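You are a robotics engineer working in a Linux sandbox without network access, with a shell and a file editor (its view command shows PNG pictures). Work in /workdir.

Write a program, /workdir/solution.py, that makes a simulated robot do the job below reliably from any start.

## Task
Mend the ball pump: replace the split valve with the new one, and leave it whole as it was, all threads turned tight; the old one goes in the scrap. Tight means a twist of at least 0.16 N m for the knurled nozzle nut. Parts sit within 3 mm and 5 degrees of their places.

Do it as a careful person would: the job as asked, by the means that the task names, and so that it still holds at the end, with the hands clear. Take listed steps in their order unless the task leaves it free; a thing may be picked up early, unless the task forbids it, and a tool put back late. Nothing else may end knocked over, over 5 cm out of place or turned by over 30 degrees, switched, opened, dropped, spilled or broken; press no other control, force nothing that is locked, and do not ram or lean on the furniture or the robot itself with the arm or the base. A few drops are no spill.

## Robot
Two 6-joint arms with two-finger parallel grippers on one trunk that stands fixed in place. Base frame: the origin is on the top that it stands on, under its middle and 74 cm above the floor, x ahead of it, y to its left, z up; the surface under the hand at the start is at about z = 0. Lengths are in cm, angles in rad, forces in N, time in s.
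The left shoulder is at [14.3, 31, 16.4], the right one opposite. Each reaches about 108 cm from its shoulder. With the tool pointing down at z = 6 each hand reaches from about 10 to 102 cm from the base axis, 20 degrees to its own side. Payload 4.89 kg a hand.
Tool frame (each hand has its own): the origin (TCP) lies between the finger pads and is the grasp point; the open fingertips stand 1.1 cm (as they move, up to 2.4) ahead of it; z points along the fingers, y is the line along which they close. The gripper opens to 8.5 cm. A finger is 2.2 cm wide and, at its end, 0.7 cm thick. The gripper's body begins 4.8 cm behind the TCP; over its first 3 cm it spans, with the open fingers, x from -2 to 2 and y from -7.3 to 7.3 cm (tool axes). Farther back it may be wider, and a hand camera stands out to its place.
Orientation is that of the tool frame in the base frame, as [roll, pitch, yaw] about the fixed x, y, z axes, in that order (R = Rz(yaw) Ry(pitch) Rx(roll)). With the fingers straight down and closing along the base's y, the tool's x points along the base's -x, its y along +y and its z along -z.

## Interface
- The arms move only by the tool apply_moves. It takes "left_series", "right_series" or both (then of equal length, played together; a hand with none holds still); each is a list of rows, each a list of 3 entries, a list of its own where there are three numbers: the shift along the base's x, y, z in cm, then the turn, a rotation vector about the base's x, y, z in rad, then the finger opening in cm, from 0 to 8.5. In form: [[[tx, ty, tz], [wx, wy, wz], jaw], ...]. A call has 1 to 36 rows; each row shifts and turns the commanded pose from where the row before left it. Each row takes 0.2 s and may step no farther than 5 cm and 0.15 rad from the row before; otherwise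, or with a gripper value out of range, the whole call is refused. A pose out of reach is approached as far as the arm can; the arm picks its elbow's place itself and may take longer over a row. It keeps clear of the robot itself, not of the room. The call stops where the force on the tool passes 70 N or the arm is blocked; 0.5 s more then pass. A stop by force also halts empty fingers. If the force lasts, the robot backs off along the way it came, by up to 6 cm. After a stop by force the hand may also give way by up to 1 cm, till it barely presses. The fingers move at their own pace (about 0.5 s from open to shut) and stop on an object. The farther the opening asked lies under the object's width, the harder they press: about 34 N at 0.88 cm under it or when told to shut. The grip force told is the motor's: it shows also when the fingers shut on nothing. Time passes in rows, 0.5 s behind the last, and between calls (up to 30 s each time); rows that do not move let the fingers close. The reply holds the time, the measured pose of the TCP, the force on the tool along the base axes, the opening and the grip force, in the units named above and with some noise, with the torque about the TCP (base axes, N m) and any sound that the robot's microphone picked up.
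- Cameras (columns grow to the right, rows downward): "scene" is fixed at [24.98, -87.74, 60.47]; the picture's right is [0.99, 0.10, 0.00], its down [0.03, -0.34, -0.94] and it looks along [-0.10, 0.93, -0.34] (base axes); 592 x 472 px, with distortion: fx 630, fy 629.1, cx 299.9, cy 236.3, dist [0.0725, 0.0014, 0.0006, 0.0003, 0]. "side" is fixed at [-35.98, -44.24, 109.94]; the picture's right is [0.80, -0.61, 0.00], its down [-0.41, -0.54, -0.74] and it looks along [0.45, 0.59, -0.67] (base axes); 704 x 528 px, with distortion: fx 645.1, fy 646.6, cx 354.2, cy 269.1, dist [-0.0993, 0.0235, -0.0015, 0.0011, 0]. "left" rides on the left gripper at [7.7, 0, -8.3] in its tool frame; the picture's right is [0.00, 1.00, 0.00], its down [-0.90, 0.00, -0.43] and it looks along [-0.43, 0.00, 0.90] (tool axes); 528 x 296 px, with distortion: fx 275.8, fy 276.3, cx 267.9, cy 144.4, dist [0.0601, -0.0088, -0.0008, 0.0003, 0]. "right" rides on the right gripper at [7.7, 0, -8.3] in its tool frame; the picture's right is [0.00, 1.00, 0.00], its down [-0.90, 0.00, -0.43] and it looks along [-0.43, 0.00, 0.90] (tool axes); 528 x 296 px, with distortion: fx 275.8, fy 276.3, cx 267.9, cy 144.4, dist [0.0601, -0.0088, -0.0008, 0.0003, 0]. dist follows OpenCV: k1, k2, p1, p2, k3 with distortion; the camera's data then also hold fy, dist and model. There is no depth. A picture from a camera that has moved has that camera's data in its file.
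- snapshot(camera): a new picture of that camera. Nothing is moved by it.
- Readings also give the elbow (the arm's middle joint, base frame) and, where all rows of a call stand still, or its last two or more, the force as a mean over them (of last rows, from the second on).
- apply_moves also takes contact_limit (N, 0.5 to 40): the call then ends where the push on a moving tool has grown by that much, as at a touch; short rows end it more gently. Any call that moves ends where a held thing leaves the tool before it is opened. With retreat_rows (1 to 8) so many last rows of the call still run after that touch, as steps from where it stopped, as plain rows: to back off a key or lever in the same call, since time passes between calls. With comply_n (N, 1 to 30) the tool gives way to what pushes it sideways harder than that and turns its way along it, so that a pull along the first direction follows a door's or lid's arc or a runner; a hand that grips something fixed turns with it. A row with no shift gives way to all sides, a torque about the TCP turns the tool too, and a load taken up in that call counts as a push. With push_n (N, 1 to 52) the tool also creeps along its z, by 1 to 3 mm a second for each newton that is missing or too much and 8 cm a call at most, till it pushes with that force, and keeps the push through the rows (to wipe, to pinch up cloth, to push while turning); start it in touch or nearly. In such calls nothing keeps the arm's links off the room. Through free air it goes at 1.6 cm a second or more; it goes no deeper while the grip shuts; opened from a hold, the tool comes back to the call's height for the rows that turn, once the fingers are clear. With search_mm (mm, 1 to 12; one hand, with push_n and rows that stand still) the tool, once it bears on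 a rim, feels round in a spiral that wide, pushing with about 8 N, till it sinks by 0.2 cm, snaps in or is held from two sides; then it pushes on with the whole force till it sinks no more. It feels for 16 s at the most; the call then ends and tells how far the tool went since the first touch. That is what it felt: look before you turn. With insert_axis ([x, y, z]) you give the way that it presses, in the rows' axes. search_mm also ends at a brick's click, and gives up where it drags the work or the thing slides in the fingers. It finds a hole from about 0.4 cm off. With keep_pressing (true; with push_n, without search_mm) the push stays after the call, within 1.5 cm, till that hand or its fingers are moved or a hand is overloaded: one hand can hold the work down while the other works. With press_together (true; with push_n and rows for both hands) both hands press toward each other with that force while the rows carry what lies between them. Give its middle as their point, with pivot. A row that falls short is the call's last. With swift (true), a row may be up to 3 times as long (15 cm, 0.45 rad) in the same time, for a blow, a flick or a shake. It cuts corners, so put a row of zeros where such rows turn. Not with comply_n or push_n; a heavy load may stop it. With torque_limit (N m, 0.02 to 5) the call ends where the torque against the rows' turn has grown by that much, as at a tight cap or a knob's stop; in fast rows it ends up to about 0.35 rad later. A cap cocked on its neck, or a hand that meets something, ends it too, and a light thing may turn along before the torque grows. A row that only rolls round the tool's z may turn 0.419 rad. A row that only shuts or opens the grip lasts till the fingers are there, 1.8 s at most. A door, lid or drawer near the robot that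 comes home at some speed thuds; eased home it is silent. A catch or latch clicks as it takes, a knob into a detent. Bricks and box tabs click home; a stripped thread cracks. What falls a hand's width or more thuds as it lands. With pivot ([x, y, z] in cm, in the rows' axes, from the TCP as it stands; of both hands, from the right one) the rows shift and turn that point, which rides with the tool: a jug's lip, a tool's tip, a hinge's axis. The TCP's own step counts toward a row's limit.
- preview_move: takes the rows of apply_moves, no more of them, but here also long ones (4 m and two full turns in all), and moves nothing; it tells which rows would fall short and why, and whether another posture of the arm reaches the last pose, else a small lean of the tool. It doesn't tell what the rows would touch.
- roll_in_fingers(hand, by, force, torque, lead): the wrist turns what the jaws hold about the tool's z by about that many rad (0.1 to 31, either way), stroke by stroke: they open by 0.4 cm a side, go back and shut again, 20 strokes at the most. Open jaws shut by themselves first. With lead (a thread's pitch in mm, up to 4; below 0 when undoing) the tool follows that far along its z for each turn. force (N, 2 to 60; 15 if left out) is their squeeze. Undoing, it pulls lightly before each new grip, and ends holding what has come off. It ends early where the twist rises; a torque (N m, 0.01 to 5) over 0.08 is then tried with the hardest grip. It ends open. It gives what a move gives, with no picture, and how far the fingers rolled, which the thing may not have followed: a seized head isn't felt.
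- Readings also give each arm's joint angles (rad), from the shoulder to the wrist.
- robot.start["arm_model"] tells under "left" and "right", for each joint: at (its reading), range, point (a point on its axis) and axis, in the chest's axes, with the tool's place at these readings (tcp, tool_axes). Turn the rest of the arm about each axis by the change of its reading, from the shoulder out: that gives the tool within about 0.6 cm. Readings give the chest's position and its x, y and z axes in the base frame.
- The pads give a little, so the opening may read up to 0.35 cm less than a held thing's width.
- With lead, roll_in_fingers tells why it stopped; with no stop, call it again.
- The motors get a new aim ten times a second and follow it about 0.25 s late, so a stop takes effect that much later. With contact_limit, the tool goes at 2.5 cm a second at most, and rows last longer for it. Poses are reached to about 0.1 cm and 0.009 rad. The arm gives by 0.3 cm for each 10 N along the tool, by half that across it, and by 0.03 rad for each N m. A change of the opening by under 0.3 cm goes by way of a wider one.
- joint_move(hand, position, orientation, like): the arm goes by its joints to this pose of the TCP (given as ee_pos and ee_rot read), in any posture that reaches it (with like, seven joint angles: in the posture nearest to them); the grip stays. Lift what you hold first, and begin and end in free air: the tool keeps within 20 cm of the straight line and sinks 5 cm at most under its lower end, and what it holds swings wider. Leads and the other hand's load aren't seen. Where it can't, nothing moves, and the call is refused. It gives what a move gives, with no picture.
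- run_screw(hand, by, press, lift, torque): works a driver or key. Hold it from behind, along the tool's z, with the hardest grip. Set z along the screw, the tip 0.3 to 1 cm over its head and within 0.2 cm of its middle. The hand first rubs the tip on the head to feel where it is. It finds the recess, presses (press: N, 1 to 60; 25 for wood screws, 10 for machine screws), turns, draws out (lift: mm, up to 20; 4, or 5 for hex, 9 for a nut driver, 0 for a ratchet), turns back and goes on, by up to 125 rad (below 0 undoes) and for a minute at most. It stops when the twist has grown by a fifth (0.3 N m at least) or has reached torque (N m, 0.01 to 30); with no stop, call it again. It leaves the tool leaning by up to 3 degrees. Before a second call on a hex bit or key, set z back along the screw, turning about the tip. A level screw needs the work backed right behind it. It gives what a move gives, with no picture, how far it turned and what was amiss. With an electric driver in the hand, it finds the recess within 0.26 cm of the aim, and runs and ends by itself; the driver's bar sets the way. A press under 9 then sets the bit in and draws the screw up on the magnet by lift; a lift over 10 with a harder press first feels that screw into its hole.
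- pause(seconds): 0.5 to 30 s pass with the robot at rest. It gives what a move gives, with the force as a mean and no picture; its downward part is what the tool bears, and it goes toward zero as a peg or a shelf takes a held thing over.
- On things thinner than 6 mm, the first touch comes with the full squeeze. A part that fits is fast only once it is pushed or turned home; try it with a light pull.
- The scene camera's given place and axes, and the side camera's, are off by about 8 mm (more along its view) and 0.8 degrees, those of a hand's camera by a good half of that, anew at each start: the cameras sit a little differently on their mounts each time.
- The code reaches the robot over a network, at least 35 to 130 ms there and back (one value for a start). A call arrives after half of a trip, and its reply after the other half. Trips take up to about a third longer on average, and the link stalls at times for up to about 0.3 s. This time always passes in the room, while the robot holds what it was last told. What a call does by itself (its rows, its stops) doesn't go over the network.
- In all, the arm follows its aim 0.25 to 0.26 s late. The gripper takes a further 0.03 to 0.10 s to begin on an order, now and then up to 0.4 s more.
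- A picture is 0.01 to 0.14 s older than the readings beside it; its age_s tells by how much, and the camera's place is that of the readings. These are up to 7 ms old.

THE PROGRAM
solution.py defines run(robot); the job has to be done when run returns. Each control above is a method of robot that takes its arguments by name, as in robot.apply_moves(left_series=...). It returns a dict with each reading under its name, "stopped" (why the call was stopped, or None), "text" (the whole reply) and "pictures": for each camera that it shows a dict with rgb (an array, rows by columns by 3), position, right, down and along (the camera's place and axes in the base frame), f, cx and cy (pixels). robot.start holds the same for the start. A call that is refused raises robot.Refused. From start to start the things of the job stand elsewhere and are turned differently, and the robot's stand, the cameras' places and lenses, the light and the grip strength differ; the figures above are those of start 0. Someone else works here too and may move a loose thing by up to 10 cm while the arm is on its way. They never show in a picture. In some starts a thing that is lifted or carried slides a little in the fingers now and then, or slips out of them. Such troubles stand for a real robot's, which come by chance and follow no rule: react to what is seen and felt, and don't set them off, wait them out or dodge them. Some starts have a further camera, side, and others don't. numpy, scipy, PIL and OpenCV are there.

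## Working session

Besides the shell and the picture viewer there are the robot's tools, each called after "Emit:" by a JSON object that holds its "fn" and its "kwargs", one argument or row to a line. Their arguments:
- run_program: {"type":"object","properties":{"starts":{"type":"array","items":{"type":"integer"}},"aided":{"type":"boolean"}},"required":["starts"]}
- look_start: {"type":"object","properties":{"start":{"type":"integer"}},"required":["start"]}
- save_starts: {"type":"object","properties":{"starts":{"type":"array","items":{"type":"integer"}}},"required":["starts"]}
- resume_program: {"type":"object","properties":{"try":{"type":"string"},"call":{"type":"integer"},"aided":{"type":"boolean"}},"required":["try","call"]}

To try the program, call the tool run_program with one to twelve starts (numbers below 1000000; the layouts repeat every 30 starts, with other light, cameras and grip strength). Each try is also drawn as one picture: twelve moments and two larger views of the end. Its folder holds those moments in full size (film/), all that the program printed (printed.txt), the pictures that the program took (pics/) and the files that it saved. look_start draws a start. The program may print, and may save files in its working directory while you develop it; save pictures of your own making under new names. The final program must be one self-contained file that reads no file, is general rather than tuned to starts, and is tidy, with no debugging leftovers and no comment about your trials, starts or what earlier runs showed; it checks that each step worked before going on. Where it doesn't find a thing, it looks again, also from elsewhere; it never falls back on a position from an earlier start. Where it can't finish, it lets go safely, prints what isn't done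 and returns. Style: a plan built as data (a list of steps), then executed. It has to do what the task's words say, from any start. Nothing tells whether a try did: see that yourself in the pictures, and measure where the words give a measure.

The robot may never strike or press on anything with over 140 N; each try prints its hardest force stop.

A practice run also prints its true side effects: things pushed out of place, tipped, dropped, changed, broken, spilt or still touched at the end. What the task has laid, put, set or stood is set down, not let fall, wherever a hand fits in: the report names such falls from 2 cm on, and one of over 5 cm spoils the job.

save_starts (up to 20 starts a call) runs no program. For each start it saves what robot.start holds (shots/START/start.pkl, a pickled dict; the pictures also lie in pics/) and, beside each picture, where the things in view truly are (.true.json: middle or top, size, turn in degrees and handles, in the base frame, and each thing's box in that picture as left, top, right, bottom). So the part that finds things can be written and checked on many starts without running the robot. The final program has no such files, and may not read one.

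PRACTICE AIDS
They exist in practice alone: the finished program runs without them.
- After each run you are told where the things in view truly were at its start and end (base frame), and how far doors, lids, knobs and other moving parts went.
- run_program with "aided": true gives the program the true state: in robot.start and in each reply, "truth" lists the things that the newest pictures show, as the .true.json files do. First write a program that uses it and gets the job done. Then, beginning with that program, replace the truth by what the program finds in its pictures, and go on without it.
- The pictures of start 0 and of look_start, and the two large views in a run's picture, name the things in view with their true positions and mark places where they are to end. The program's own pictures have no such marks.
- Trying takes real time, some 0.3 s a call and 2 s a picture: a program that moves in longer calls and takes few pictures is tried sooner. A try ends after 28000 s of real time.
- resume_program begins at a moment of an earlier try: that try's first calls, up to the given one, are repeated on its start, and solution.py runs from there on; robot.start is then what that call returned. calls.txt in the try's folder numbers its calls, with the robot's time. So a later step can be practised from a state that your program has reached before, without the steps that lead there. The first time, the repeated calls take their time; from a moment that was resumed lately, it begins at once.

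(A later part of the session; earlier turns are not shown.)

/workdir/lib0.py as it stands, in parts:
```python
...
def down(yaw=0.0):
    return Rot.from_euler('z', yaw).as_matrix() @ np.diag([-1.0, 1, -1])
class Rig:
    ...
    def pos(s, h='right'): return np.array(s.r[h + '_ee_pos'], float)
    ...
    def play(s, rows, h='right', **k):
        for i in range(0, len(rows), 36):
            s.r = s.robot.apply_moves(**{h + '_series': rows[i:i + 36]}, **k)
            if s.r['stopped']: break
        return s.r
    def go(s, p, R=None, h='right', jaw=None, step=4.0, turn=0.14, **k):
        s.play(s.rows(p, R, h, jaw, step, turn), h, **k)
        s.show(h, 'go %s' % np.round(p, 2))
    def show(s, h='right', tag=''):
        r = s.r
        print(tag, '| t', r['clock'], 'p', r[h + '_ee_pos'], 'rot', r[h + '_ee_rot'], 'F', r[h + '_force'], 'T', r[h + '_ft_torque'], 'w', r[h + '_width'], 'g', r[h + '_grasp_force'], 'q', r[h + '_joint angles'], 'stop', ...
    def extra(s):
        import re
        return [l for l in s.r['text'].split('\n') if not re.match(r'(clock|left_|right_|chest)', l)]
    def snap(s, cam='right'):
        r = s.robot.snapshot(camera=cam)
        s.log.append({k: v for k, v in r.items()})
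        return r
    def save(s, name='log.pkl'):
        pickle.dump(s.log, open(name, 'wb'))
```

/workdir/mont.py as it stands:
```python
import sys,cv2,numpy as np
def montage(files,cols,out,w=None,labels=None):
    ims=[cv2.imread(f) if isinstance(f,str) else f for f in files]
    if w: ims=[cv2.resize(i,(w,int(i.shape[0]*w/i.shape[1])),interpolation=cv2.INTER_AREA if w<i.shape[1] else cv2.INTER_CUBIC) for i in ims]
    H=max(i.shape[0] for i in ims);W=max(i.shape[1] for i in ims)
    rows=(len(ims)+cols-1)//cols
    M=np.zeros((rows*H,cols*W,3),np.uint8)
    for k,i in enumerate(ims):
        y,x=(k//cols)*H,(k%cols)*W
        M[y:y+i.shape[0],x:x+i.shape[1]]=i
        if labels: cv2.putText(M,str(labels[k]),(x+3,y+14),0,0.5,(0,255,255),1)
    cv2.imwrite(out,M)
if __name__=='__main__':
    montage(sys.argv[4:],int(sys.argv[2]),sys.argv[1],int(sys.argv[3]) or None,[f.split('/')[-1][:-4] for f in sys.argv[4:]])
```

View /workdir/v/a.png

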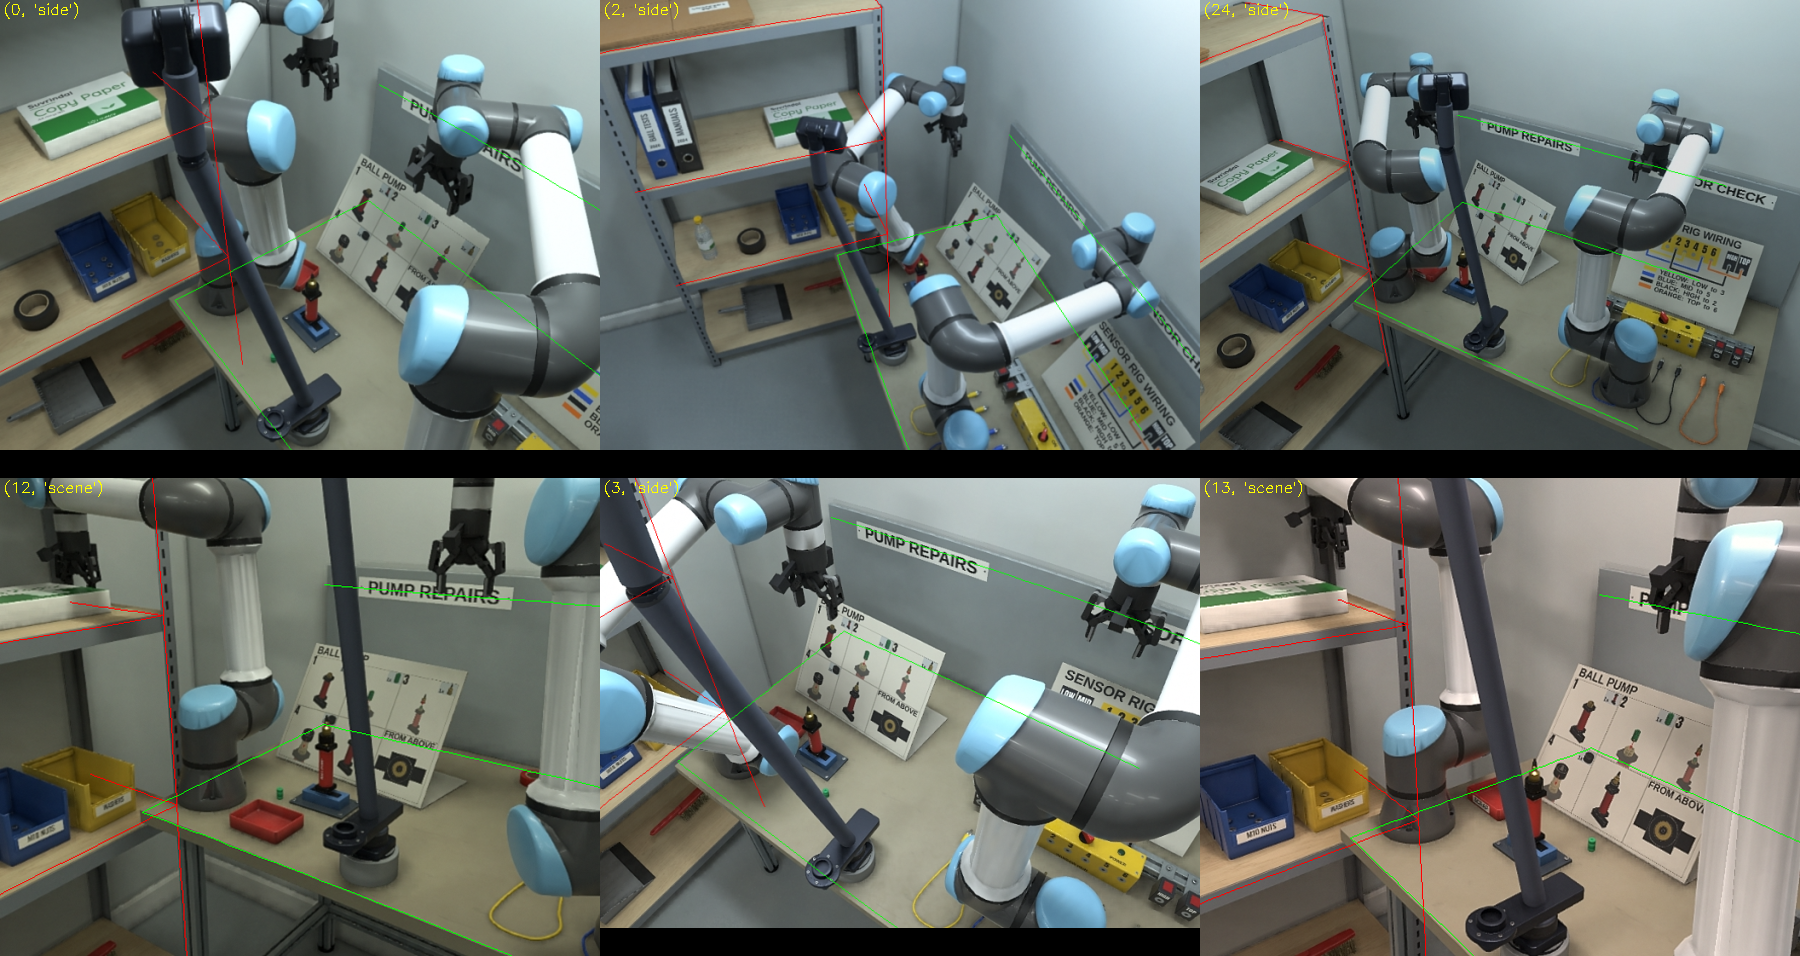

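```bash
cd /workdir; cat >> lib0.py <<'E'
def fk(model, q):
    R = np.eye(3); t = np.zeros(3)
    for a, p, dq in zip(model['axis'], model['point'], np.array(q) - model['at']):
        Rj = Rot.from_rotvec(np.array(a) * dq).as_matrix(); p = np.array(p)
        t = t + R @ (p - Rj @ p); R = R @ Rj
    return R @ model['tcp'] + t + [0, 0, 16.4], R @ np.array(model['tool_axes']).T
def joint_rows(model, qs, jaw):
    rows = []
    for qa, qb in zip(qs, qs[1:]):
        qa, qb = np.array(qa), np.array(qb)
        for n in range(1, 200):
            P = [fk(model, qa + (qb - qa) * i / n) for i in range(n + 1)]
            seg = [[list(b[0] - a[0]), list(Rot.from_matrix(b[1] @ a[1].T).as_rotvec()), jaw] for a, b in zip(P, P[1:])]
            if all(np.linalg.norm(r[0]) < 4.5 and np.linalg.norm(r[1]) < 0.14 for r in seg): break
        rows += seg
    return rows
def park(g):
    m = g.robot.start['arm_model']['left']; q = np.array(g.r['left_joint angles'])
    def post(pan, lift, elbow): return [pan, lift, 0, elbow, lift + elbow, np.pi / 2, q[6]]
    if q[0] < -1.2:
        g.go(g.pos('left') * [1, 1, 0] + [0, 0, 47], h='left'); q = np.array(g.r['left_joint angles'])
        qs = [q, post(-1.9, q[1], q[3]), post(-2.88, -0.25, 1.45)]
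    else:
        pan = max(q[0], -0.4)
        qs = [q, post(pan, q[1], q[3]), post(pan, -0.3, 0.85), post(2.6, -0.3, 0.85), post(2.6, 0.15, 0.9)]
    rows = joint_rows(m, qs, 8.5)
    for i in range(0, len(rows), 36):
        print(g.robot.preview_move(left_series=rows[i:i + 36])['text'])
        g.play(rows[i:i + 36], 'left'); g.show('left', 'park')
E
cat > e2.py <<'E'
def view(g, target, dist, az, el):
    """camera looks at target from direction az, el (from vertical)"""
    R = Rot.from_euler('z', az).as_matrix() @ Rot.from_euler('y', -(el - 0.4445)).as_matrix() @ down(0)
    along = R @ [-0.43, 0, 0.903]
    return np.array(target) - along * dist - R @ [7.7, 0, -8.3], R
def run(robot):
    g = Rig(robot)
    park(g)
    g.snap('scene'); g.snap('side')
    g.go([17,20,39], down(0)); g.snap()
    g.go([17,20,30], down(0)); g.snap()
    g.go([17,20,24], down(0)); g.snap()
    g.go([17,20,19], down(0)); g.snap()
    g.go([17,20,30], down(0))
    for az,el,d in [(1.57,0.4445,20),(1.57,0.9,20),(1.57,1.3,20),(1.57,0.0,20)]:
        p,R = view(g,[17,20,15],d,az,el); g.go(p,R); g.snap()
    g.go([17,15,35], down(1.57)); 
    p,R = view(g,[3.9,17.6,1.2],19,np.pi,0.6); g.go([5,17,30],down(np.pi-0.01)); g.go(p,R); g.snap()
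    g.save()
E
cat lib0.py e2.py > solution.py
```

```text
(no output)
```

Emit:
{"fn": "run_program", "kwargs": {
  "starts": [0]
}}

```text
start 0: the program ran to its end; ended at 31 s after 27 calls; force stops 0; side effects: none; picture: runs/004_start0/film.png
truly, at the start (base frame, cm): valve middle [3.9, 17.6, 1.2], turned 80.0 degrees; pump nozzle middle [17.0, 20.0, 17.3], turned -90.0 degrees; knurled nozzle nut middle [17.0, 20.0, 14.8], turned -90.0 degrees; scrap top [24.1, 37.3, 0.4], turned -75.0 degrees; leaflet middle [44.9, 20.0, 13.3], turned -89.0 degrees; pump body middle [17.0, 20.0, 7.9], turned -90.0 degrees
truly, at the end (base frame, cm): valve middle [3.9, 17.6, 1.2], turned 80.0 degrees; pump nozzle middle [17.0, 20.0, 17.3], turned -90.0 degrees; knurled nozzle nut middle [17.0, 20.0, 14.8], turned -90.0 degrees; scrap top [24.1, 37.3, 0.4], turned -75.0 degrees; pump body middle [17.0, 20.0, 7.9], turned -90.0 degrees; scrap tray middle [24.1, 37.3, 1.4], turned -75.0 degrees; leaflet middle [44.9, 20.0, 13.3], turned -89.0 degrees
0.6, -0.1, -0.6] T [0.01, -0.02, 0.02] w 8.49 g 0.0 q [2.597, 0.152, 0.0, 0.894, 1.047, 1.569, -0.648] stop None pics []
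go [17 20 39] | t 11.6 p [16.9, 19.98, 38.91] rot [-3.14, 0.003, -3.142] F [-0.1, 0.2, 0.4] T [0.0, 0.01, 0.0] w 8.49 g 0.0 q [1.183, 0.307, 0.0, 1.105, 1.41, 1.574, 1.183] stop None pics []
go [17 20 30] | t 12.8 p [17.02, 19.99, 30.1] rot [3.141, 0.0, -3.141] F [0.6, 1.0, -0.4] T [0.0, 0.04, -0.02] w 8.49 g 0.1 q [1.18, 0.297, 0.0, 1.344, 1.639, 1.571, 1.18] stop None pics []
go [17 20 24] | t 13.9 p [17.04, 20.05, 24.0] rot [-3.14, 0.0, -3.141] F [-0.1, -0.6, 0.1] T [-0.05, -0.01, 0.01] w 8.49 g 0.1 q [1.18, 0.319, 0.0, 1.47, 1.789, 1.571, 1.18] stop None pics []
go [17 20 19] | t 14.9 p [16.99, 19.99, 18.99] rot [-3.14, 0.0, -3.141] F [0.0, -1.2, 0.6] T [-0.01, -0.03, -0.01] w 8.49 g 0.1 q [1.18, 0.351, 0.0, 1.562, 1.911, 1.571, 1.18] stop None pics []
go [17 20 30] | t 16.3 p [17.06, 19.96, 30.07] rot [3.139, 0.0, -3.141] F [-0.2, 0.2, -0.1] T [0.01, 0.0, -0.02] w 8.49 g 0.1 q [1.18, 0.295, 0.0, 1.347, 1.642, 1.571, 1.18] stop None pics []
go [17.   19.1  24.76] | t 19.3 p [16.88, 19.09, 24.75] rot [3.14, -0.005, -1.574] F [-0.3, -0.4, 0.7] T [0.02, 0.0, -0.03] w 8.49 g 0.0 q [1.176, 0.295, 0.0, 1.482, 1.772, 1.571, -0.391] stop None pics []
go [17.   14.9  23.37] | t 20.7 p [16.99, 14.88, 23.28] rot [3.138, 0.455, -1.574] F [0.0, -0.1, -0.1] T [0.02, -0.02, -0.01] w 8.49 g 0.0 q [1.051, 0.035, 0.0, 2.007, 2.443, 1.349, -0.471] stop None pics []
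go [16.99 12.04 20.72] | t 21.9 p [16.96, 12.06, 20.7] rot [-3.135, 0.855, -1.565] F [-1.3, -0.2, 0.5] T [0.0, -0.01, -0.02] w 8.49 g 0.1 q [0.909, 0.028, 0.0, 2.377, 3.143, 1.091, -0.475] stop None pics []
go [17.   23.38 24.2 ] | t 24.5 p [16.93, 23.46, 24.33] rot [-3.14, -0.438, -1.571] F [-0.4, -0.4, 0.0] T [0.01, -0.03, -0.01] w 8.49 g 0.1 q [1.251, 0.688, 0.0, 0.855, 1.126, 1.705, -0.29] stop None pics []
go [17 15 35] | t 25.9 p [17.04, 14.91, 34.96] rot [3.141, 0.0, -1.571] F [-0.1, 0.9, 0.3] T [0.0, 0.02, 0.0] w 8.49 g 0.1 q [1.147, 0.171, 0.0, 1.377, 1.548, 1.571, -0.424] stop None pics []
go [ 5 17 30] | t 28.9 p [5.09, 16.91, 30.08] rot [3.14, -0.007, -0.012] F [-0.7, 0.6, 0.2] T [0.0, -0.03, 0.01] w 8.49 g 0.1 q [1.36, 0.199, 0.0, 1.468, 1.669, 1.578, -1.768] stop None pics []
go [ 5.74 17.6   9.88] | t 30.6 p [5.74, 17.75, 9.76] rot [-3.14, 0.161, -0.004] F [0.6, 0.7, -0.1] T [-0.01, 0.03, -0.03] w 8.49 g 0.0 q [1.285, 0.379, 0.0, 1.782, 2.117, 1.415, -1.857] stop None pics []
```

```bash
cd /workdir; head -6 runs/004_start0/printed.txt | cut -c1-250; python3 mont.py v/a.png 3 660 $(ls runs/004_start0/pics/*_right.png | tail -9)
```

```text
every row is in reach
park | t 7.8 p [-27.28, 37.54, 63.34] rot [-3.14, 0.002, -0.103] F [-0.1, 0.3, -0.2] T [-0.04, -0.02, -0.01] w 8.49 g 0.0 q [2.595, -0.133, 0.0, 0.869, 0.738, 1.569, -0.649] stop None pics []
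every row is in reach
park | t 9.5 p [-44.07, 27.41, 53.83] rot [-3.14, 0.002, -0.103] F [-0.6, -0.1, -0.6] T [0.01, -0.02, 0.02] w 8.49 g 0.0 q [2.597, 0.152, 0.0, 0.894, 1.047, 1.569, -0.648] stop None pics []
go [17 20 39] | t 11.6 p [16.9, 19.98, 38.91] rot [-3.14, 0.003, -3.142] F [-0.1, 0.2, 0.4] T [0.0, 0.01, 0.0] w 8.49 g 0.0 q [1.183, 0.307, 0.0, 1.105, 1.41, 1.574, 1.183] stop None pics []
go [17 20 30] | t 12.8 p [17.02, 19.99, 30.1] rot [3.141, 0.0, -3.141] F [0.6, 1.0, -0.4] T [0.0, 0.04, -0.02] w 8.49 g 0.1 q [1.18, 0.297, 0.0, 1.344, 1.639, 1.571, 1.18] stop None pics []
```

View /workdir/v/a.png

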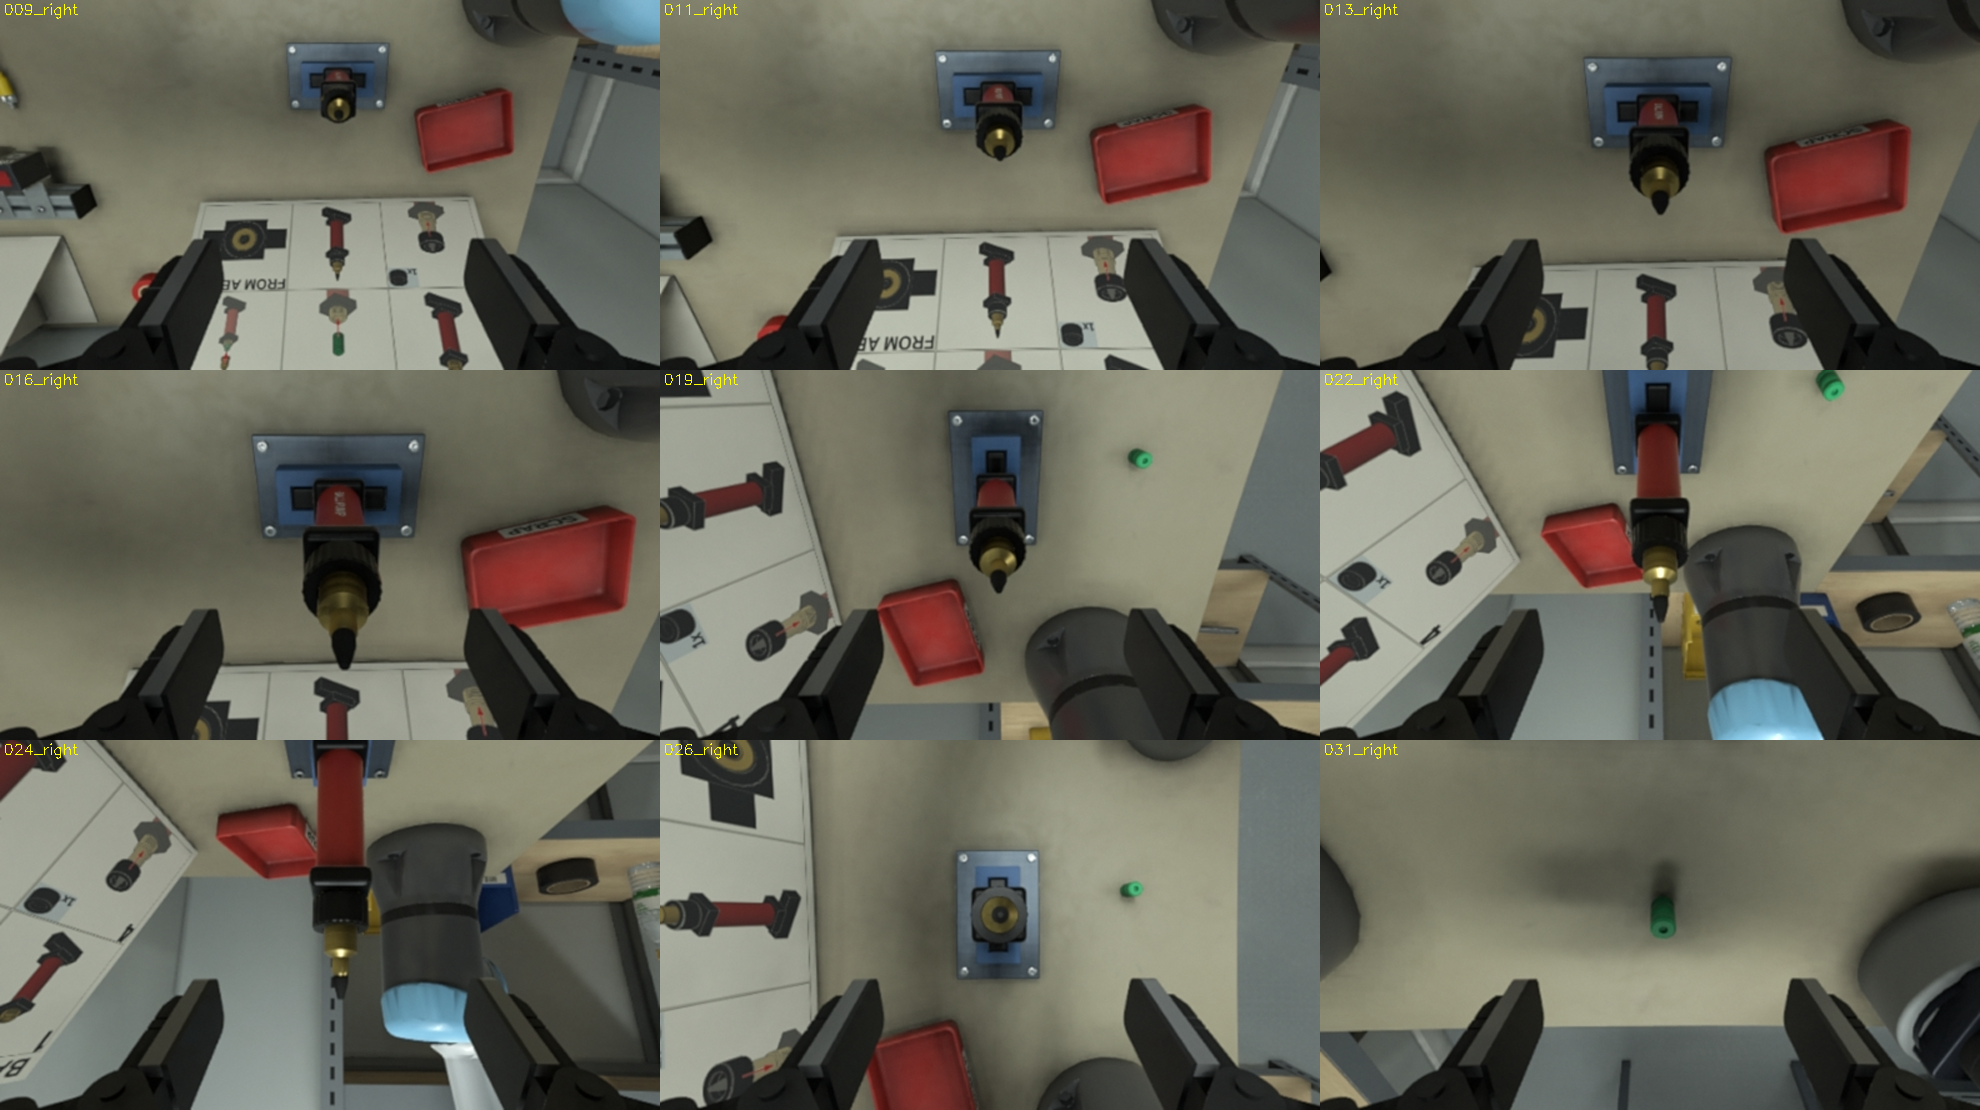

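```bash
cd /workdir; sed -i "s/            print(g.robot.preview_move(left_series=rows\[i:i + 36\])\['text'\])//; s/^        print(g.robot.preview_move(left_series.*$//" lib0.py
cat >> lib0.py <<'E'
def view(target, dist, az, el):
    R = Rot.from_euler('z', az).as_matrix() @ Rot.from_euler('y', -(el - 0.4445)).as_matrix() @ down(0)
    along = R @ [-0.43, 0, 0.903]
    return np.array(target) - along * dist - R @ [7.7, 0, -8.3], R
def T(g, names=('nut','nozzle','valve','body')):
    for t in g.r.get('truth', []):
        if any(n in t['name'] for n in names) and 'centre' in t: print('      T', t['name'], t['centre'], t['size'], t['yaw'], t['tilt'], t['foot_top_z'])
def still(g, n=3, jaw=None):
    if jaw is not None: g.jaw['right'] = jaw
    g.play([[[0,0,0],[0,0,0],g.jaw['right']]]*n); g.show(tag='still')
E
cat > e3.py <<'E'
def run(robot):
    g = Rig(robot)
    park(g)
    Y=np.pi/2
    g.go([24,5,35], down(Y), jaw=0); g.go([24,5,4], down(Y))
    g.go([24,5,1], down(Y), step=0.2, contact_limit=3); print(g.extra()); still(g)
    g.go([24,5,4], down(Y), jaw=3.2)
    g.go([24,5,1], down(Y), step=0.2, contact_limit=3); print(g.extra()); still(g)
    g.go([24,5,28], down(Y), jaw=5)
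    g.go([17,20,28], down(Y)); g.go([17,20,16.5], down(Y)); g.go([17,20,16.5], down(Y))
    g.r=g.r|g.snap(); T(g)
    for k in range(4):
        g.r = robot.roll_in_fingers(hand='right', by=-6.28, lead=-2, force=30); g.show(tag='roll'); print(g.extra())
        g.r=g.r|g.snap(); T(g)
        if 'come' in g.r['text'] : break
    g.save()
E
cat lib0.py e3.py > solution.py
```

```text
(no output)
```

Emit:
{"fn": "run_program", "kwargs": {
  "starts": [0],
  "aided": true
}}

```text
start 0: the program ran to its end; ended at 159 s after 22 calls; force stops 0; side effects: pump nut is still touched; picture: runs/005_start0/film.png
truly, at the start (base frame, cm): valve middle [3.9, 17.6, 1.2], turned 80.0 degrees; pump nozzle middle [17.0, 20.0, 17.3], turned -90.0 degrees; knurled nozzle nut middle [17.0, 20.0, 14.8], turned -90.0 degrees; scrap top [24.1, 37.3, 0.4], turned -75.0 degrees; leaflet middle [44.9, 20.0, 13.3], turned -89.0 degrees; pump body middle [17.0, 20.0, 7.9], turned -90.0 degrees
truly, at the end (base frame, cm): valve middle [3.9, 17.6, 1.2], turned 80.0 degrees; pump nozzle middle [17.0, 20.0, 17.3], turned -88.0 degrees; knurled nozzle nut middle [17.0, 20.0, 15.8], turned 39.0 degrees; scrap top [24.1, 37.3, 0.4], turned -75.0 degrees; pump body middle [17.0, 20.0, 7.9], turned -90.0 degrees; scrap tray middle [24.1, 37.3, 1.4], turned -75.0 degrees; leaflet middle [44.9, 20.0, 13.3], turned -89.0 degrees
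 T valve [3.9, 17.6, 1.2] [1.4, 1.4, 2.4] 80.0 0 [0.0, 2.4]
      T pump nozzle [17.0, 20.0, 17.3] [2.3, 2.3, 4.9] -90.0 0 [14.8, 19.7]
      T knurled nozzle nut [17.0, 20.0, 14.8] [3.2, 3.2, 1.8] -90.0 0 [13.9, 15.7]
      T pump body [17.0, 20.0, 7.9] [7.0, 3.6, 13.8] -90.0 0 [1.0, 14.8]
roll | t 74.8 p [17.04, 20.0, 16.75] rot [-3.14, 0.005, -1.574] F [-0.8, -0.4, -0.1] T [-0.02, -0.03, 0.0] w 4.85 g 0.0 q [1.18, 0.367, 0.0, 1.6, 1.972, 1.571, -0.386] stop None pics []
['fingers rolled: -6.283', 'strokes: 5']
      T valve [3.9, 17.6, 1.2] [1.4, 1.4, 2.4] 80.0 0 [0.0, 2.4]
      T pump nozzle [17.0, 20.0, 17.3] [2.3, 2.3, 4.9] -90.0 0 [14.8, 19.7]
      T knurled nozzle nut [17.0, 20.0, 15.0] [3.2, 3.2, 1.8] -90.0 0 [14.1, 15.9]
      T pump body [17.0, 20.0, 7.9] [7.0, 3.6, 13.8] -90.0 0 [1.0, 14.8]
roll | t 112.6 p [17.02, 19.93, 16.96] rot [-3.134, 0.005, -1.585] F [0.2, -0.2, -0.4] T [0.01, 0.04, -0.03] w 4.85 g 0.0 q [1.182, 0.363, 0.0, 1.602, 1.972, 1.574, -0.377] stop None pics []
['fingers rolled: -6.283', 'strokes: 4']
      T valve [3.9, 17.6, 1.2] [1.4, 1.4, 2.4] 80.0 0 [0.0, 2.4]
      T pump nozzle [17.0, 19.9, 17.3] [2.3, 2.3, 4.9] -89.0 0 [14.8, 19.7]
      T knurled nozzle nut [17.0, 20.0, 15.1] [3.2, 3.2, 1.8] -91.0 0 [14.2, 16.0]
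      T pump body [17.0, 20.0, 7.9] [7.0, 3.6, 13.8] -90.0 0 [1.0, 14.8]
roll | t 150.7 p [16.98, 19.95, 17.35] rot [-3.124, 0.018, -1.588] F [-0.4, -0.8, -0.2] T [0.0, -0.02, 0.01] w 4.89 g 0.1 q [1.185, 0.353, 0.0, 1.609, 1.986, 1.581, -0.368] stop None pics []
['fingers rolled: -6.283', 'strokes: 4']
      T valve [3.9, 17.6, 1.2] [1.4, 1.4, 2.4] 80.0 0 [0.0, 2.4]
      T pump nozzle [17.0, 20.0, 17.3] [2.3, 2.3, 4.9] -88.0 0 [14.8, 19.7]
      T knurled nozzle nut [17.0, 20.0, 15.3] [3.2, 3.2, 1.8] -91.0 0 [14.4, 16.2]
      T pump body [17.0, 20.0, 7.9] [7.0, 3.6, 13.8] -90.0 0 [1.0, 14.8]
roll | t 158.8 p [16.93, 19.93, 17.91] rot [-3.138, -0.024, 0.679] F [-0.7, -0.5, -0.4] T [-0.01, -0.02, 0.01] w 3.24 g 34.1 q [1.185, 0.349, 0.0, 1.6, 1.972, 1.581, -2.635] stop it has come off its thread and is still held pics []
['fingers rolled: -2.269', 'strokes: 2', 'stopped: it has come off its thread and is still held']
      T valve [3.9, 17.6, 1.2] [1.4, 1.4, 2.4] 80.0 0 [0.0, 2.4]
      T pump nozzle [17.0, 20.0, 17.3] [2.3, 2.3, 4.9] -88.0 0 [14.8, 19.7]
      T knurled nozzle nut [17.0, 20.0, 15.8] [3.2, 3.2, 1.8] 39.0 3 [14.8, 16.8]
      T pump body [17.0, 20.0, 7.9] [7.0, 3.6, 13.8] -90.0 0 [1.0, 14.8]
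```

```bash
cd /workdir; cut -c1-330 $(ls -d runs/* | tail -1)/printed.txt
```

```text
park | t 8.1 p [-27.25, 37.49, 63.35] rot [3.141, 0.004, -0.099] F [0.0, 0.1, -0.3] T [-0.02, -0.01, -0.01] w 8.49 g 0.0 q [2.594, -0.136, 0.0, 0.873, 0.742, 1.569, -0.648] stop None pics []
park | t 9.6 p [-44.04, 27.47, 53.78] rot [-3.14, 0.002, -0.099] F [-0.4, 0.0, -0.4] T [0.0, 0.0, 0.02] w 8.49 g 0.0 q [2.599, 0.15, 0.0, 0.897, 1.049, 1.569, -0.644] stop None pics []
go [24  5 35] | t 12.6 p [24.09, 4.93, 34.94] rot [-3.136, 0.0, -1.567] F [1.2, 0.5, 0.3] T [0.0, 0.0, 0.02] w 0.0 g 25.0 q [0.935, -0.017, 0.0, 1.583, 1.567, 1.574, -0.639] stop None pics []
go [24  5  4] | t 14.7 p [23.82, 5.0, 3.88] rot [3.134, -0.003, -1.578] F [0.0, 0.6, 0.7] T [-0.02, 0.0, 0.04] w 0.0 g 25.0 q [0.937, 0.29, 0.0, 2.112, 2.396, 1.567, -0.627] stop None pics []
go [24  5  1] | t 17.4 p [23.96, 4.96, 2.38] rot [-3.14, -0.001, -1.569] F [0.2, -0.2, 0.0] T [0.0, 0.03, -0.03] w 0.0 g 25.2 q [0.937, 0.321, 0.0, 2.126, 2.447, 1.573, -0.635] stop stopped in row 10 (right hand): the force on the tool changed by as much as was asked; the commanded pose now lies on the row's line, as far along a
["right joints allow a turn about the tool's z of: [3.665, -2.269]", "stopped in row 10 (right hand): the force on the tool changed by as much as was asked; the commanded pose now lies on the row's line, as far along as the tool got"]
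still | t 18.5 p [23.97, 4.97, 2.38] rot [-3.14, -0.001, -1.569] F [0.0, -0.4, 0.9] T [0.0, 0.03, 0.02] w 0.0 g 24.8 q [0.937, 0.321, 0.0, 2.126, 2.447, 1.573, -0.635] stop None pics []
go [24  5  4] | t 19.8 p [24.04, 5.06, 4.02] rot [-3.14, -0.001, -1.569] F [-0.7, -0.6, -0.1] T [-0.03, -0.01, 0.03] w 3.2 g 0.1 q [0.937, 0.29, 0.0, 2.11, 2.4, 1.573, -0.635] stop None pics []
go [24  5  1] | t 22.5 p [24.04, 5.04, 2.36] rot [3.136, 0.004, -1.569] F [0.0, -0.1, 0.9] T [-0.01, -0.03, -0.03] w 3.2 g 0.1 q [0.934, 0.323, 0.0, 2.126, 2.447, 1.566, -0.639] stop stopped in row 11 (right hand): the force on the tool changed by as much as was asked; the commanded pose now lies on the row's line, as far along 
["right joints allow a turn about the tool's z of: [3.665, -2.269]", "stopped in row 11 (right hand): the force on the tool changed by as much as was asked; the commanded pose now lies on the row's line, as far along as the tool got"]
still | t 23.6 p [24.04, 5.04, 2.36] rot [3.136, 0.004, -1.569] F [0.2, -0.7, 0.1] T [-0.01, -0.03, 0.0] w 3.2 g 0.0 q [0.934, 0.323, 0.0, 2.126, 2.447, 1.566, -0.639] stop None pics []
go [24  5 28] | t 25.6 p [23.91, 4.9, 27.94] rot [-3.14, 0.002, -1.576] F [0.3, 0.0, -0.1] T [0.0, 0.01, 0.01] w 4.98 g 0.0 q [0.935, -0.007, 0.0, 1.752, 1.747, 1.571, -0.63] stop None pics []
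go [17 20 28] | t 27.1 p [17.06, 20.18, 27.99] rot [-3.14, -0.004, -1.576] F [-0.5, -0.3, -0.4] T [-0.06, 0.02, 0.02] w 4.98 g 0.3 q [1.182, 0.307, 0.0, 1.382, 1.688, 1.574, -0.384] stop None pics []
go [17.  20.  16.5] | t 28.3 p [17.01, 19.89, 16.44] rot [3.14, 0.002, -1.567] F [0.4, 0.3, 0.3] T [0.01, -0.02, 0.03] w 4.98 g 0.0 q [1.178, 0.37, 0.0, 1.606, 1.976, 1.569, -0.396] stop None pics []
go [17.  20.  16.5] | t 29.1 p [17.01, 19.98, 16.51] rot [3.14, 0.002, -1.567] F [0.2, 0.5, 0.0] T [0.0, -0.01, 0.01] w 4.98 g 0.0 q [1.18, 0.37, 0.0, 1.602, 1.974, 1.569, -0.394] stop None pics []
      T valve [3.9, 17.6, 1.2] [1.4, 1.4, 2.4] 80.0 0 [0.0, 2.4]
      T pump nozzle [17.0, 20.0, 17.3] [2.3, 2.3, 4.9] -90.0 0 [14.8, 19.7]
      T knurled nozzle nut [17.0, 20.0, 14.8] [3.2, 3.2, 1.8] -90.0 0 [13.9, 15.7]
      T pump body [17.0, 20.0, 7.9] [7.0, 3.6, 13.8] -90.0 0 [1.0, 14.8]
roll | t 74.8 p [17.04, 20.0, 16.75] rot [-3.14, 0.005, -1.574] F [-0.8, -0.4, -0.1] T [-0.02, -0.03, 0.0] w 4.85 g 0.0 q [1.18, 0.367, 0.0, 1.6, 1.972, 1.571, -0.386] stop None pics []
['fingers rolled: -6.283', 'strokes: 5']
      T valve [3.9, 17.6, 1.2] [1.4, 1.4, 2.4] 80.0 0 [0.0, 2.4]
      T pump nozzle [17.0, 20.0, 17.3] [2.3, 2.3, 4.9] -90.0 0 [14.8, 19.7]
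      T knurled nozzle nut [17.0, 20.0, 15.0] [3.2, 3.2, 1.8] -90.0 0 [14.1, 15.9]
      T pump body [17.0, 20.0, 7.9] [7.0, 3.6, 13.8] -90.0 0 [1.0, 14.8]
roll | t 112.6 p [17.02, 19.93, 16.96] rot [-3.134, 0.005, -1.585] F [0.2, -0.2, -0.4] T [0.01, 0.04, -0.03] w 4.85 g 0.0 q [1.182, 0.363, 0.0, 1.602, 1.972, 1.574, -0.377] stop None pics []
['fingers rolled: -6.283', 'strokes: 4']
      T valve [3.9, 17.6, 1.2] [1.4, 1.4, 2.4] 80.0 0 [0.0, 2.4]
      T pump nozzle [17.0, 19.9, 17.3] [2.3, 2.3, 4.9] -89.0 0 [14.8, 19.7]
      T knurled nozzle nut [17.0, 20.0, 15.1] [3.2, 3.2, 1.8] -91.0 0 [14.2, 16.0]
      T pump body [17.0, 20.0, 7.9] [7.0, 3.6, 13.8] -90.0 0 [1.0, 14.8]
roll | t 150.7 p [16.98, 19.95, 17.35] rot [-3.124, 0.018, -1.588] F [-0.4, -0.8, -0.2] T [0.0, -0.02, 0.01] w 4.89 g 0.1 q [1.185, 0.353, 0.0, 1.609, 1.986, 1.581, -0.368] stop None pics []
['fingers rolled: -6.283', 'strokes: 4']
      T valve [3.9, 17.6, 1.2] [1.4, 1.4, 2.4] 80.0 0 [0.0, 2.4]
      T pump nozzle [17.0, 20.0, 17.3] [2.3, 2.3, 4.9] -88.0 0 [14.8, 19.7]
      T knurled nozzle nut [17.0, 20.0, 15.3] [3.2, 3.2, 1.8] -91.0 0 [14.4, 16.2]
      T pump body [17.0, 20.0, 7.9] [7.0, 3.6, 13.8] -90.0 0 [1.0, 14.8]
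roll | t 158.8 p [16.93, 19.93, 17.91] rot [-3.138, -0.024, 0.679] F [-0.7, -0.5, -0.4] T [-0.01, -0.02, 0.01] w 3.24 g 34.1 q [1.185, 0.349, 0.0, 1.6, 1.972, 1.581, -2.635] stop it has come off its thread and is still held pics []
['fingers rolled: -2.269', 'strokes: 2', 'stopped: it has come off its thread and is still held']
      T valve [3.9, 17.6, 1.2] [1.4, 1.4, 2.4] 80.0 0 [0.0, 2.4]
      T pump nozzle [17.0, 20.0, 17.3] [2.3, 2.3, 4.9] -88.0 0 [14.8, 19.7]
      T knurled nozzle nut [17.0, 20.0, 15.8] [3.2, 3.2, 1.8] 39.0 3 [14.8, 16.8]
      T pump body [17.0, 20.0, 7.9] [7.0, 3.6, 13.8] -90.0 0 [1.0, 14.8]
```

```bash
cd /workdir; tail -4 runs/005_start0/calls.txt
python3 - <<'E'
s=open('lib0.py').read()
s=s.replace("""'q', r[h + '_joint angles'], 'stop', r['stopped'], 'pics', list(r.get('pictures') or []))""","""'stop', (r['stopped'] or '')[:70])""")
s+='''
def shot(g, names=('nut','nozzle','valve')):
    r=g.snap(); g.r=dict(g.r, truth=r.get('truth',[])); T(g,names)
'''
open('lib0.py','w').write(s)
E
cat > e4.py <<'E'
def run(robot):
    g = Rig(robot); g.jaw['right']=2.2
    Y=np.pi/2
    R=g.R(); shot(g)
    g.go([17,20,24], R, step=0.5); shot(g)
    g.go([17,20,27], down(Y)); shot(g)
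    g.go([25,4,27], down(Y)); g.go([25,4,4], down(Y)); shot(g)
    g.go([25,4,1], down(Y), step=0.2, contact_limit=3); still(g); shot(g)
    still(g,3,5.0); g.go([25,4,8],down(Y)); shot(g)
    g.go([25,4,28],down(Y)); 
    p,R = view([17,20,16],17,Y,1.3); g.go(p,R); shot(g)
    g.go([17,20,26], down(Y)); g.go([17,20,17.8], down(Y), jaw=4); g.go([17,20,17.8], down(Y)); still(g,4,1.4); shot(g)
    g.go([17,20,23], down(Y), step=0.5); shot(g)
    g.go([17,20,27], down(Y)); 
    g.go([17,3,27], down(Y)); g.go([17,3,4], down(Y)); shot(g)
    g.go([17,3,1], down(Y), step=0.2, contact_limit=3); still(g); shot(g)
    still(g,3,4.0); g.go([17,3,9],down(Y)); shot(g)
    g.go([17,3,28],down(Y), jaw=8.5); shot(g)
    p,R = view([17,20,15],16,Y,1.3); g.go(p,R); shot(g)
    g.go([17,20,19], down(Y)); shot(g)
    g.save()
E
cat lib0.py e4.py > solution.py
```

```text
19 150.7 s roll_in_fingers
20 150.7 s snapshot
21 158.8 s roll_in_fingers
22 158.9 s snapshot
```

Emit:
{"fn": "resume_program", "kwargs": {
  "try": "runs/005_start0",
  "call": 21,
  "aided": true
}}

```text
start 0: the program ran to its end; ended at 203 s after 40 calls; force stops 0; side effects: none; picture: runs/006_start0/film.png
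truly, at the start (base frame, cm): valve middle [3.9, 17.6, 1.2], turned 80.0 degrees; pump nozzle middle [17.0, 20.0, 17.3], turned -90.0 degrees; knurled nozzle nut middle [17.0, 20.0, 14.8], turned -90.0 degrees; scrap top [24.1, 37.3, 0.4], turned -75.0 degrees; leaflet middle [44.9, 20.0, 13.3], turned -89.0 degrees; pump body middle [17.0, 20.0, 7.9], turned -90.0 degrees
truly, at the end (base frame, cm): valve middle [3.9, 17.6, 1.2], turned 80.0 degrees; pump nozzle middle [16.9, 3.0, 2.5], turned -88.0 degrees; knurled nozzle nut middle [25.1, 4.1, 0.9], turned -90.0 degrees; split valve middle [17.0, 20.0, 14.8], turned -90.0 degrees; scrap top [24.1, 37.3, 0.4], turned -75.0 degrees; pump body middle [17.0, 20.0, 7.9], turned -90.0 degrees; scrap tray middle [24.1, 37.3, 1.4], turned -75.0 degrees; leaflet middle [44.9, 20.0, 13.3], turned -89.0 degrees
7.6, 1.2] [1.4, 1.4, 2.4] 80.0 0 [0.0, 2.4]
      T pump nozzle [16.9, 3.0, 3.5] [2.3, 2.3, 4.9] -88.0 0 [1.0, 6.0]
      T knurled nozzle nut [25.1, 4.1, 0.9] [3.2, 3.2, 1.8] -90.0 0 [0.0, 1.8]
go [17  3  1] | t 193.9 p [16.92, 3.06, 2.95] rot [-3.141, 0.0, -1.567] F [1.0, -0.4, -0.1] T [0.03, 0.04, 0.01] w 1.87 g 15.8 stop stopped in row 7 (right hand): the force on the tool changed by as muc
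still | t 195.1 p [16.92, 3.06, 2.95] rot [-3.141, 0.0, -1.567] F [-0.1, 0.1, -0.5] T [0.04, 0.01, 0.0] w 1.87 g 15.3 stop 
      T valve [3.9, 17.6, 1.2] [1.4, 1.4, 2.4] 80.0 0 [0.0, 2.4]
      T pump nozzle [16.9, 3.0, 2.5] [2.3, 2.3, 4.9] -88.0 0 [0.0, 4.9]
      T knurled nozzle nut [25.1, 4.1, 0.9] [3.2, 3.2, 1.8] -90.0 0 [0.0, 1.8]
still | t 196.5 p [16.92, 3.06, 2.95] rot [-3.141, 0.0, -1.567] F [-0.4, 0.2, 0.9] T [0.03, -0.02, -0.02] w 4.03 g 0.0 stop 
go [17  3  9] | t 197.5 p [16.97, 2.96, 9.01] rot [-3.141, 0.002, -1.567] F [0.0, -0.5, -0.2] T [0.0, 0.0, -0.01] w 4.03 g 0.0 stop 
      T valve [3.9, 17.6, 1.2] [1.4, 1.4, 2.4] 80.0 0 [0.0, 2.4]
      T pump nozzle [16.9, 3.0, 2.5] [2.3, 2.3, 4.9] -88.0 0 [0.0, 4.9]
      T knurled nozzle nut [25.1, 4.1, 0.9] [3.2, 3.2, 1.8] -90.0 0 [0.0, 1.8]
go [17  3 28] | t 199.1 p [16.96, 3.05, 27.94] rot [-3.14, 0.002, -1.576] F [0.3, -0.3, -0.6] T [-0.03, 0.01, -0.01] w 8.52 g 0.1 stop 
      T valve [3.9, 17.6, 1.2] [1.4, 1.4, 2.4] 80.0 0 [0.0, 2.4]
      T pump nozzle [16.9, 3.0, 2.5] [2.3, 2.3, 4.9] -88.0 0 [0.0, 4.9]
      T knurled nozzle nut [25.1, 4.1, 0.9] [3.2, 3.2, 1.8] -90.0 0 [0.0, 1.8]
      T split valve [17.0, 20.0, 14.8] [1.4, 1.4, 2.4] -90.0 0 [13.6, 16.0]
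go [17.   15.9  19.65] | t 201.1 p [17.12, 16.01, 19.78] rot [3.136, 0.848, -1.571] F [0.3, 0.7, -0.8] T [0.01, 0.03, 0.0] w 8.52 g 0.0 stop 
      T valve [3.9, 17.6, 1.2] [1.4, 1.4, 2.4] 80.0 0 [0.0, 2.4]
      T pump nozzle [16.9, 3.0, 2.5] [2.3, 2.3, 4.9] -88.0 0 [0.0, 4.9]
      T knurled nozzle nut [25.1, 4.1, 0.9] [3.2, 3.2, 1.8] -90.0 0 [0.0, 1.8]
      T split valve [17.0, 20.0, 14.8] [1.4, 1.4, 2.4] -90.0 0 [13.6, 16.0]
go [17 20 19] | t 203.1 p [16.99, 19.87, 19.02] rot [3.142, 0.0, -1.571] F [0.3, 0.7, 0.1] T [-0.01, -0.04, -0.01] w 8.52 g 0.0 stop 
      T valve [3.9, 17.6, 1.2] [1.4, 1.4, 2.4] 80.0 0 [0.0, 2.4]
      T pump nozzle [16.9, 3.0, 2.5] [2.3, 2.3, 4.9] -88.0 0 [0.0, 4.9]
      T knurled nozzle nut [25.1, 4.1, 0.9] [3.2, 3.2, 1.8] -90.0 0 [0.0, 1.8]
      T split valve [17.0, 20.0, 14.8] [1.4, 1.4, 2.4] -90.0 0 [13.6, 16.0]
```

```bash
cd /workdir; grep -v "T valve" runs/006_start0/printed.txt | head -24 | cut -c1-200; cat > crop.py <<'E'
import sys,cv2
from mont import montage
out,cols,x0,y0,x1,y1,k=sys.argv[1],*map(int,sys.argv[2:8])
fs=sys.argv[8:]
montage([cv2.resize(cv2.imread(f)[y0:y1,x0:x1],None,fx=k,fy=k,interpolation=cv2.INTER_CUBIC) for f in fs],cols,out,None,[f.split('/')[-1][:-4] for f in fs])
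E
ls runs/006_start0/pics/*.png | wc -l; python3 crop.py v/a.png 5 180 70 360 296 2 $(ls runs/006_start0/pics/*_right.png | tail -15)
```

```text
      T pump nozzle [17.0, 20.0, 17.3] [2.3, 2.3, 4.9] -88.0 0 [14.8, 19.7]
      T knurled nozzle nut [17.0, 20.0, 15.8] [3.2, 3.2, 1.8] 39.0 3 [14.8, 16.8]
go [17 20 24] | t 162.0 p [16.92, 20.06, 24.0] rot [-3.14, -0.024, 0.679] F [1.1, -0.3, 0.1] T [0.02, 0.06, 0.0] w 3.23 g 33.4 stop 
      T pump nozzle [17.0, 20.0, 17.3] [2.3, 2.3, 4.9] -88.0 0 [14.8, 19.7]
      T knurled nozzle nut [16.9, 20.1, 21.9] [3.2, 3.2, 1.8] 39.0 3 [20.9, 22.9]
go [17 20 27] | t 166.1 p [16.91, 20.04, 27.04] rot [3.141, -0.002, -1.565] F [-0.4, 0.4, -0.5] T [0.03, -0.03, 0.02] w 3.23 g 33.3 stop 
      T pump nozzle [17.0, 20.0, 17.3] [2.3, 2.3, 4.9] -88.0 0 [14.8, 19.7]
      T knurled nozzle nut [16.9, 20.0, 24.9] [3.2, 3.2, 1.8] -90.0 2 [24.0, 25.9]
go [25  4 27] | t 167.7 p [24.98, 3.93, 26.99] rot [-3.14, -0.003, -1.573] F [-1.2, 0.0, 0.3] T [-0.01, -0.03, 0.0] w 3.23 g 34.1 stop 
go [25  4  4] | t 169.4 p [24.99, 4.06, 4.01] rot [3.14, 0.0, -1.573] F [-0.3, 0.6, 0.5] T [0.01, 0.01, 0.0] w 3.23 g 34.1 stop 
      T pump nozzle [17.0, 20.0, 17.3] [2.3, 2.3, 4.9] -88.0 0 [14.8, 19.7]
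      T knurled nozzle nut [25.0, 4.1, 1.9] [3.2, 3.2, 1.8] -90.0 2 [1.0, 2.9]
go [25  4  1] | t 171.5 p [25.03, 4.12, 3.04] rot [3.14, 0.0, -1.573] F [0.4, -0.1, 0.5] T [-0.01, -0.01, 0.0] w 3.23 g 34.1 stop stopped in row 7 (right hand): the force on the tool changed by as muc
still | t 172.7 p [25.03, 4.12, 3.05] rot [3.14, 0.0, -1.573] F [0.0, -0.3, -0.4] T [-0.01, 0.0, 0.01] w 3.23 g 34.7 stop 
      T pump nozzle [17.0, 20.0, 17.3] [2.3, 2.3, 4.9] -88.0 0 [14.8, 19.7]
      T knurled nozzle nut [25.0, 4.1, 1.0] [3.2, 3.2, 1.8] -90.0 2 [0.0, 1.9]
still | t 174.1 p [25.03, 4.12, 3.04] rot [3.14, 0.0, -1.573] F [-0.2, 0.0, 0.2] T [0.02, 0.0, -0.01] w 5.07 g 0.1 stop 
go [25  4  8] | t 175.0 p [25.01, 3.97, 8.05] rot [-3.14, 0.005, -1.573] F [-0.2, 0.2, -0.2] T [-0.04, -0.01, 0.03] w 5.07 g 0.1 stop 
      T pump nozzle [17.0, 20.0, 17.3] [2.3, 2.3, 4.9] -88.0 0 [14.8, 19.7]
      T knurled nozzle nut [25.1, 4.1, 0.9] [3.2, 3.2, 1.8] -90.0 0 [0.0, 1.8]
go [25  4 28] | t 176.7 p [24.96, 4.05, 28.02] rot [-3.14, 0.003, -1.564] F [-0.3, -0.2, 1.5] T [-0.05, -0.01, 0.0] w 5.07 g 0.0 stop 
go [17.   14.93 20.92] | t 178.7 p [17.01, 14.77, 20.77] rot [3.136, 0.848, -1.576] F [-0.1, -0.4, -0.1] T [-0.02, -0.03, -0.03] w 5.07 g 0.1 stop 
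      T pump nozzle [17.0, 20.0, 17.3] [2.3, 2.3, 4.9] -88.0 0 [14.8, 19.7]
      T knurled nozzle nut [25.1, 4.1, 0.9] [3.2, 3.2, 1.8] -90.0 0 [0.0, 1.8]
15
```

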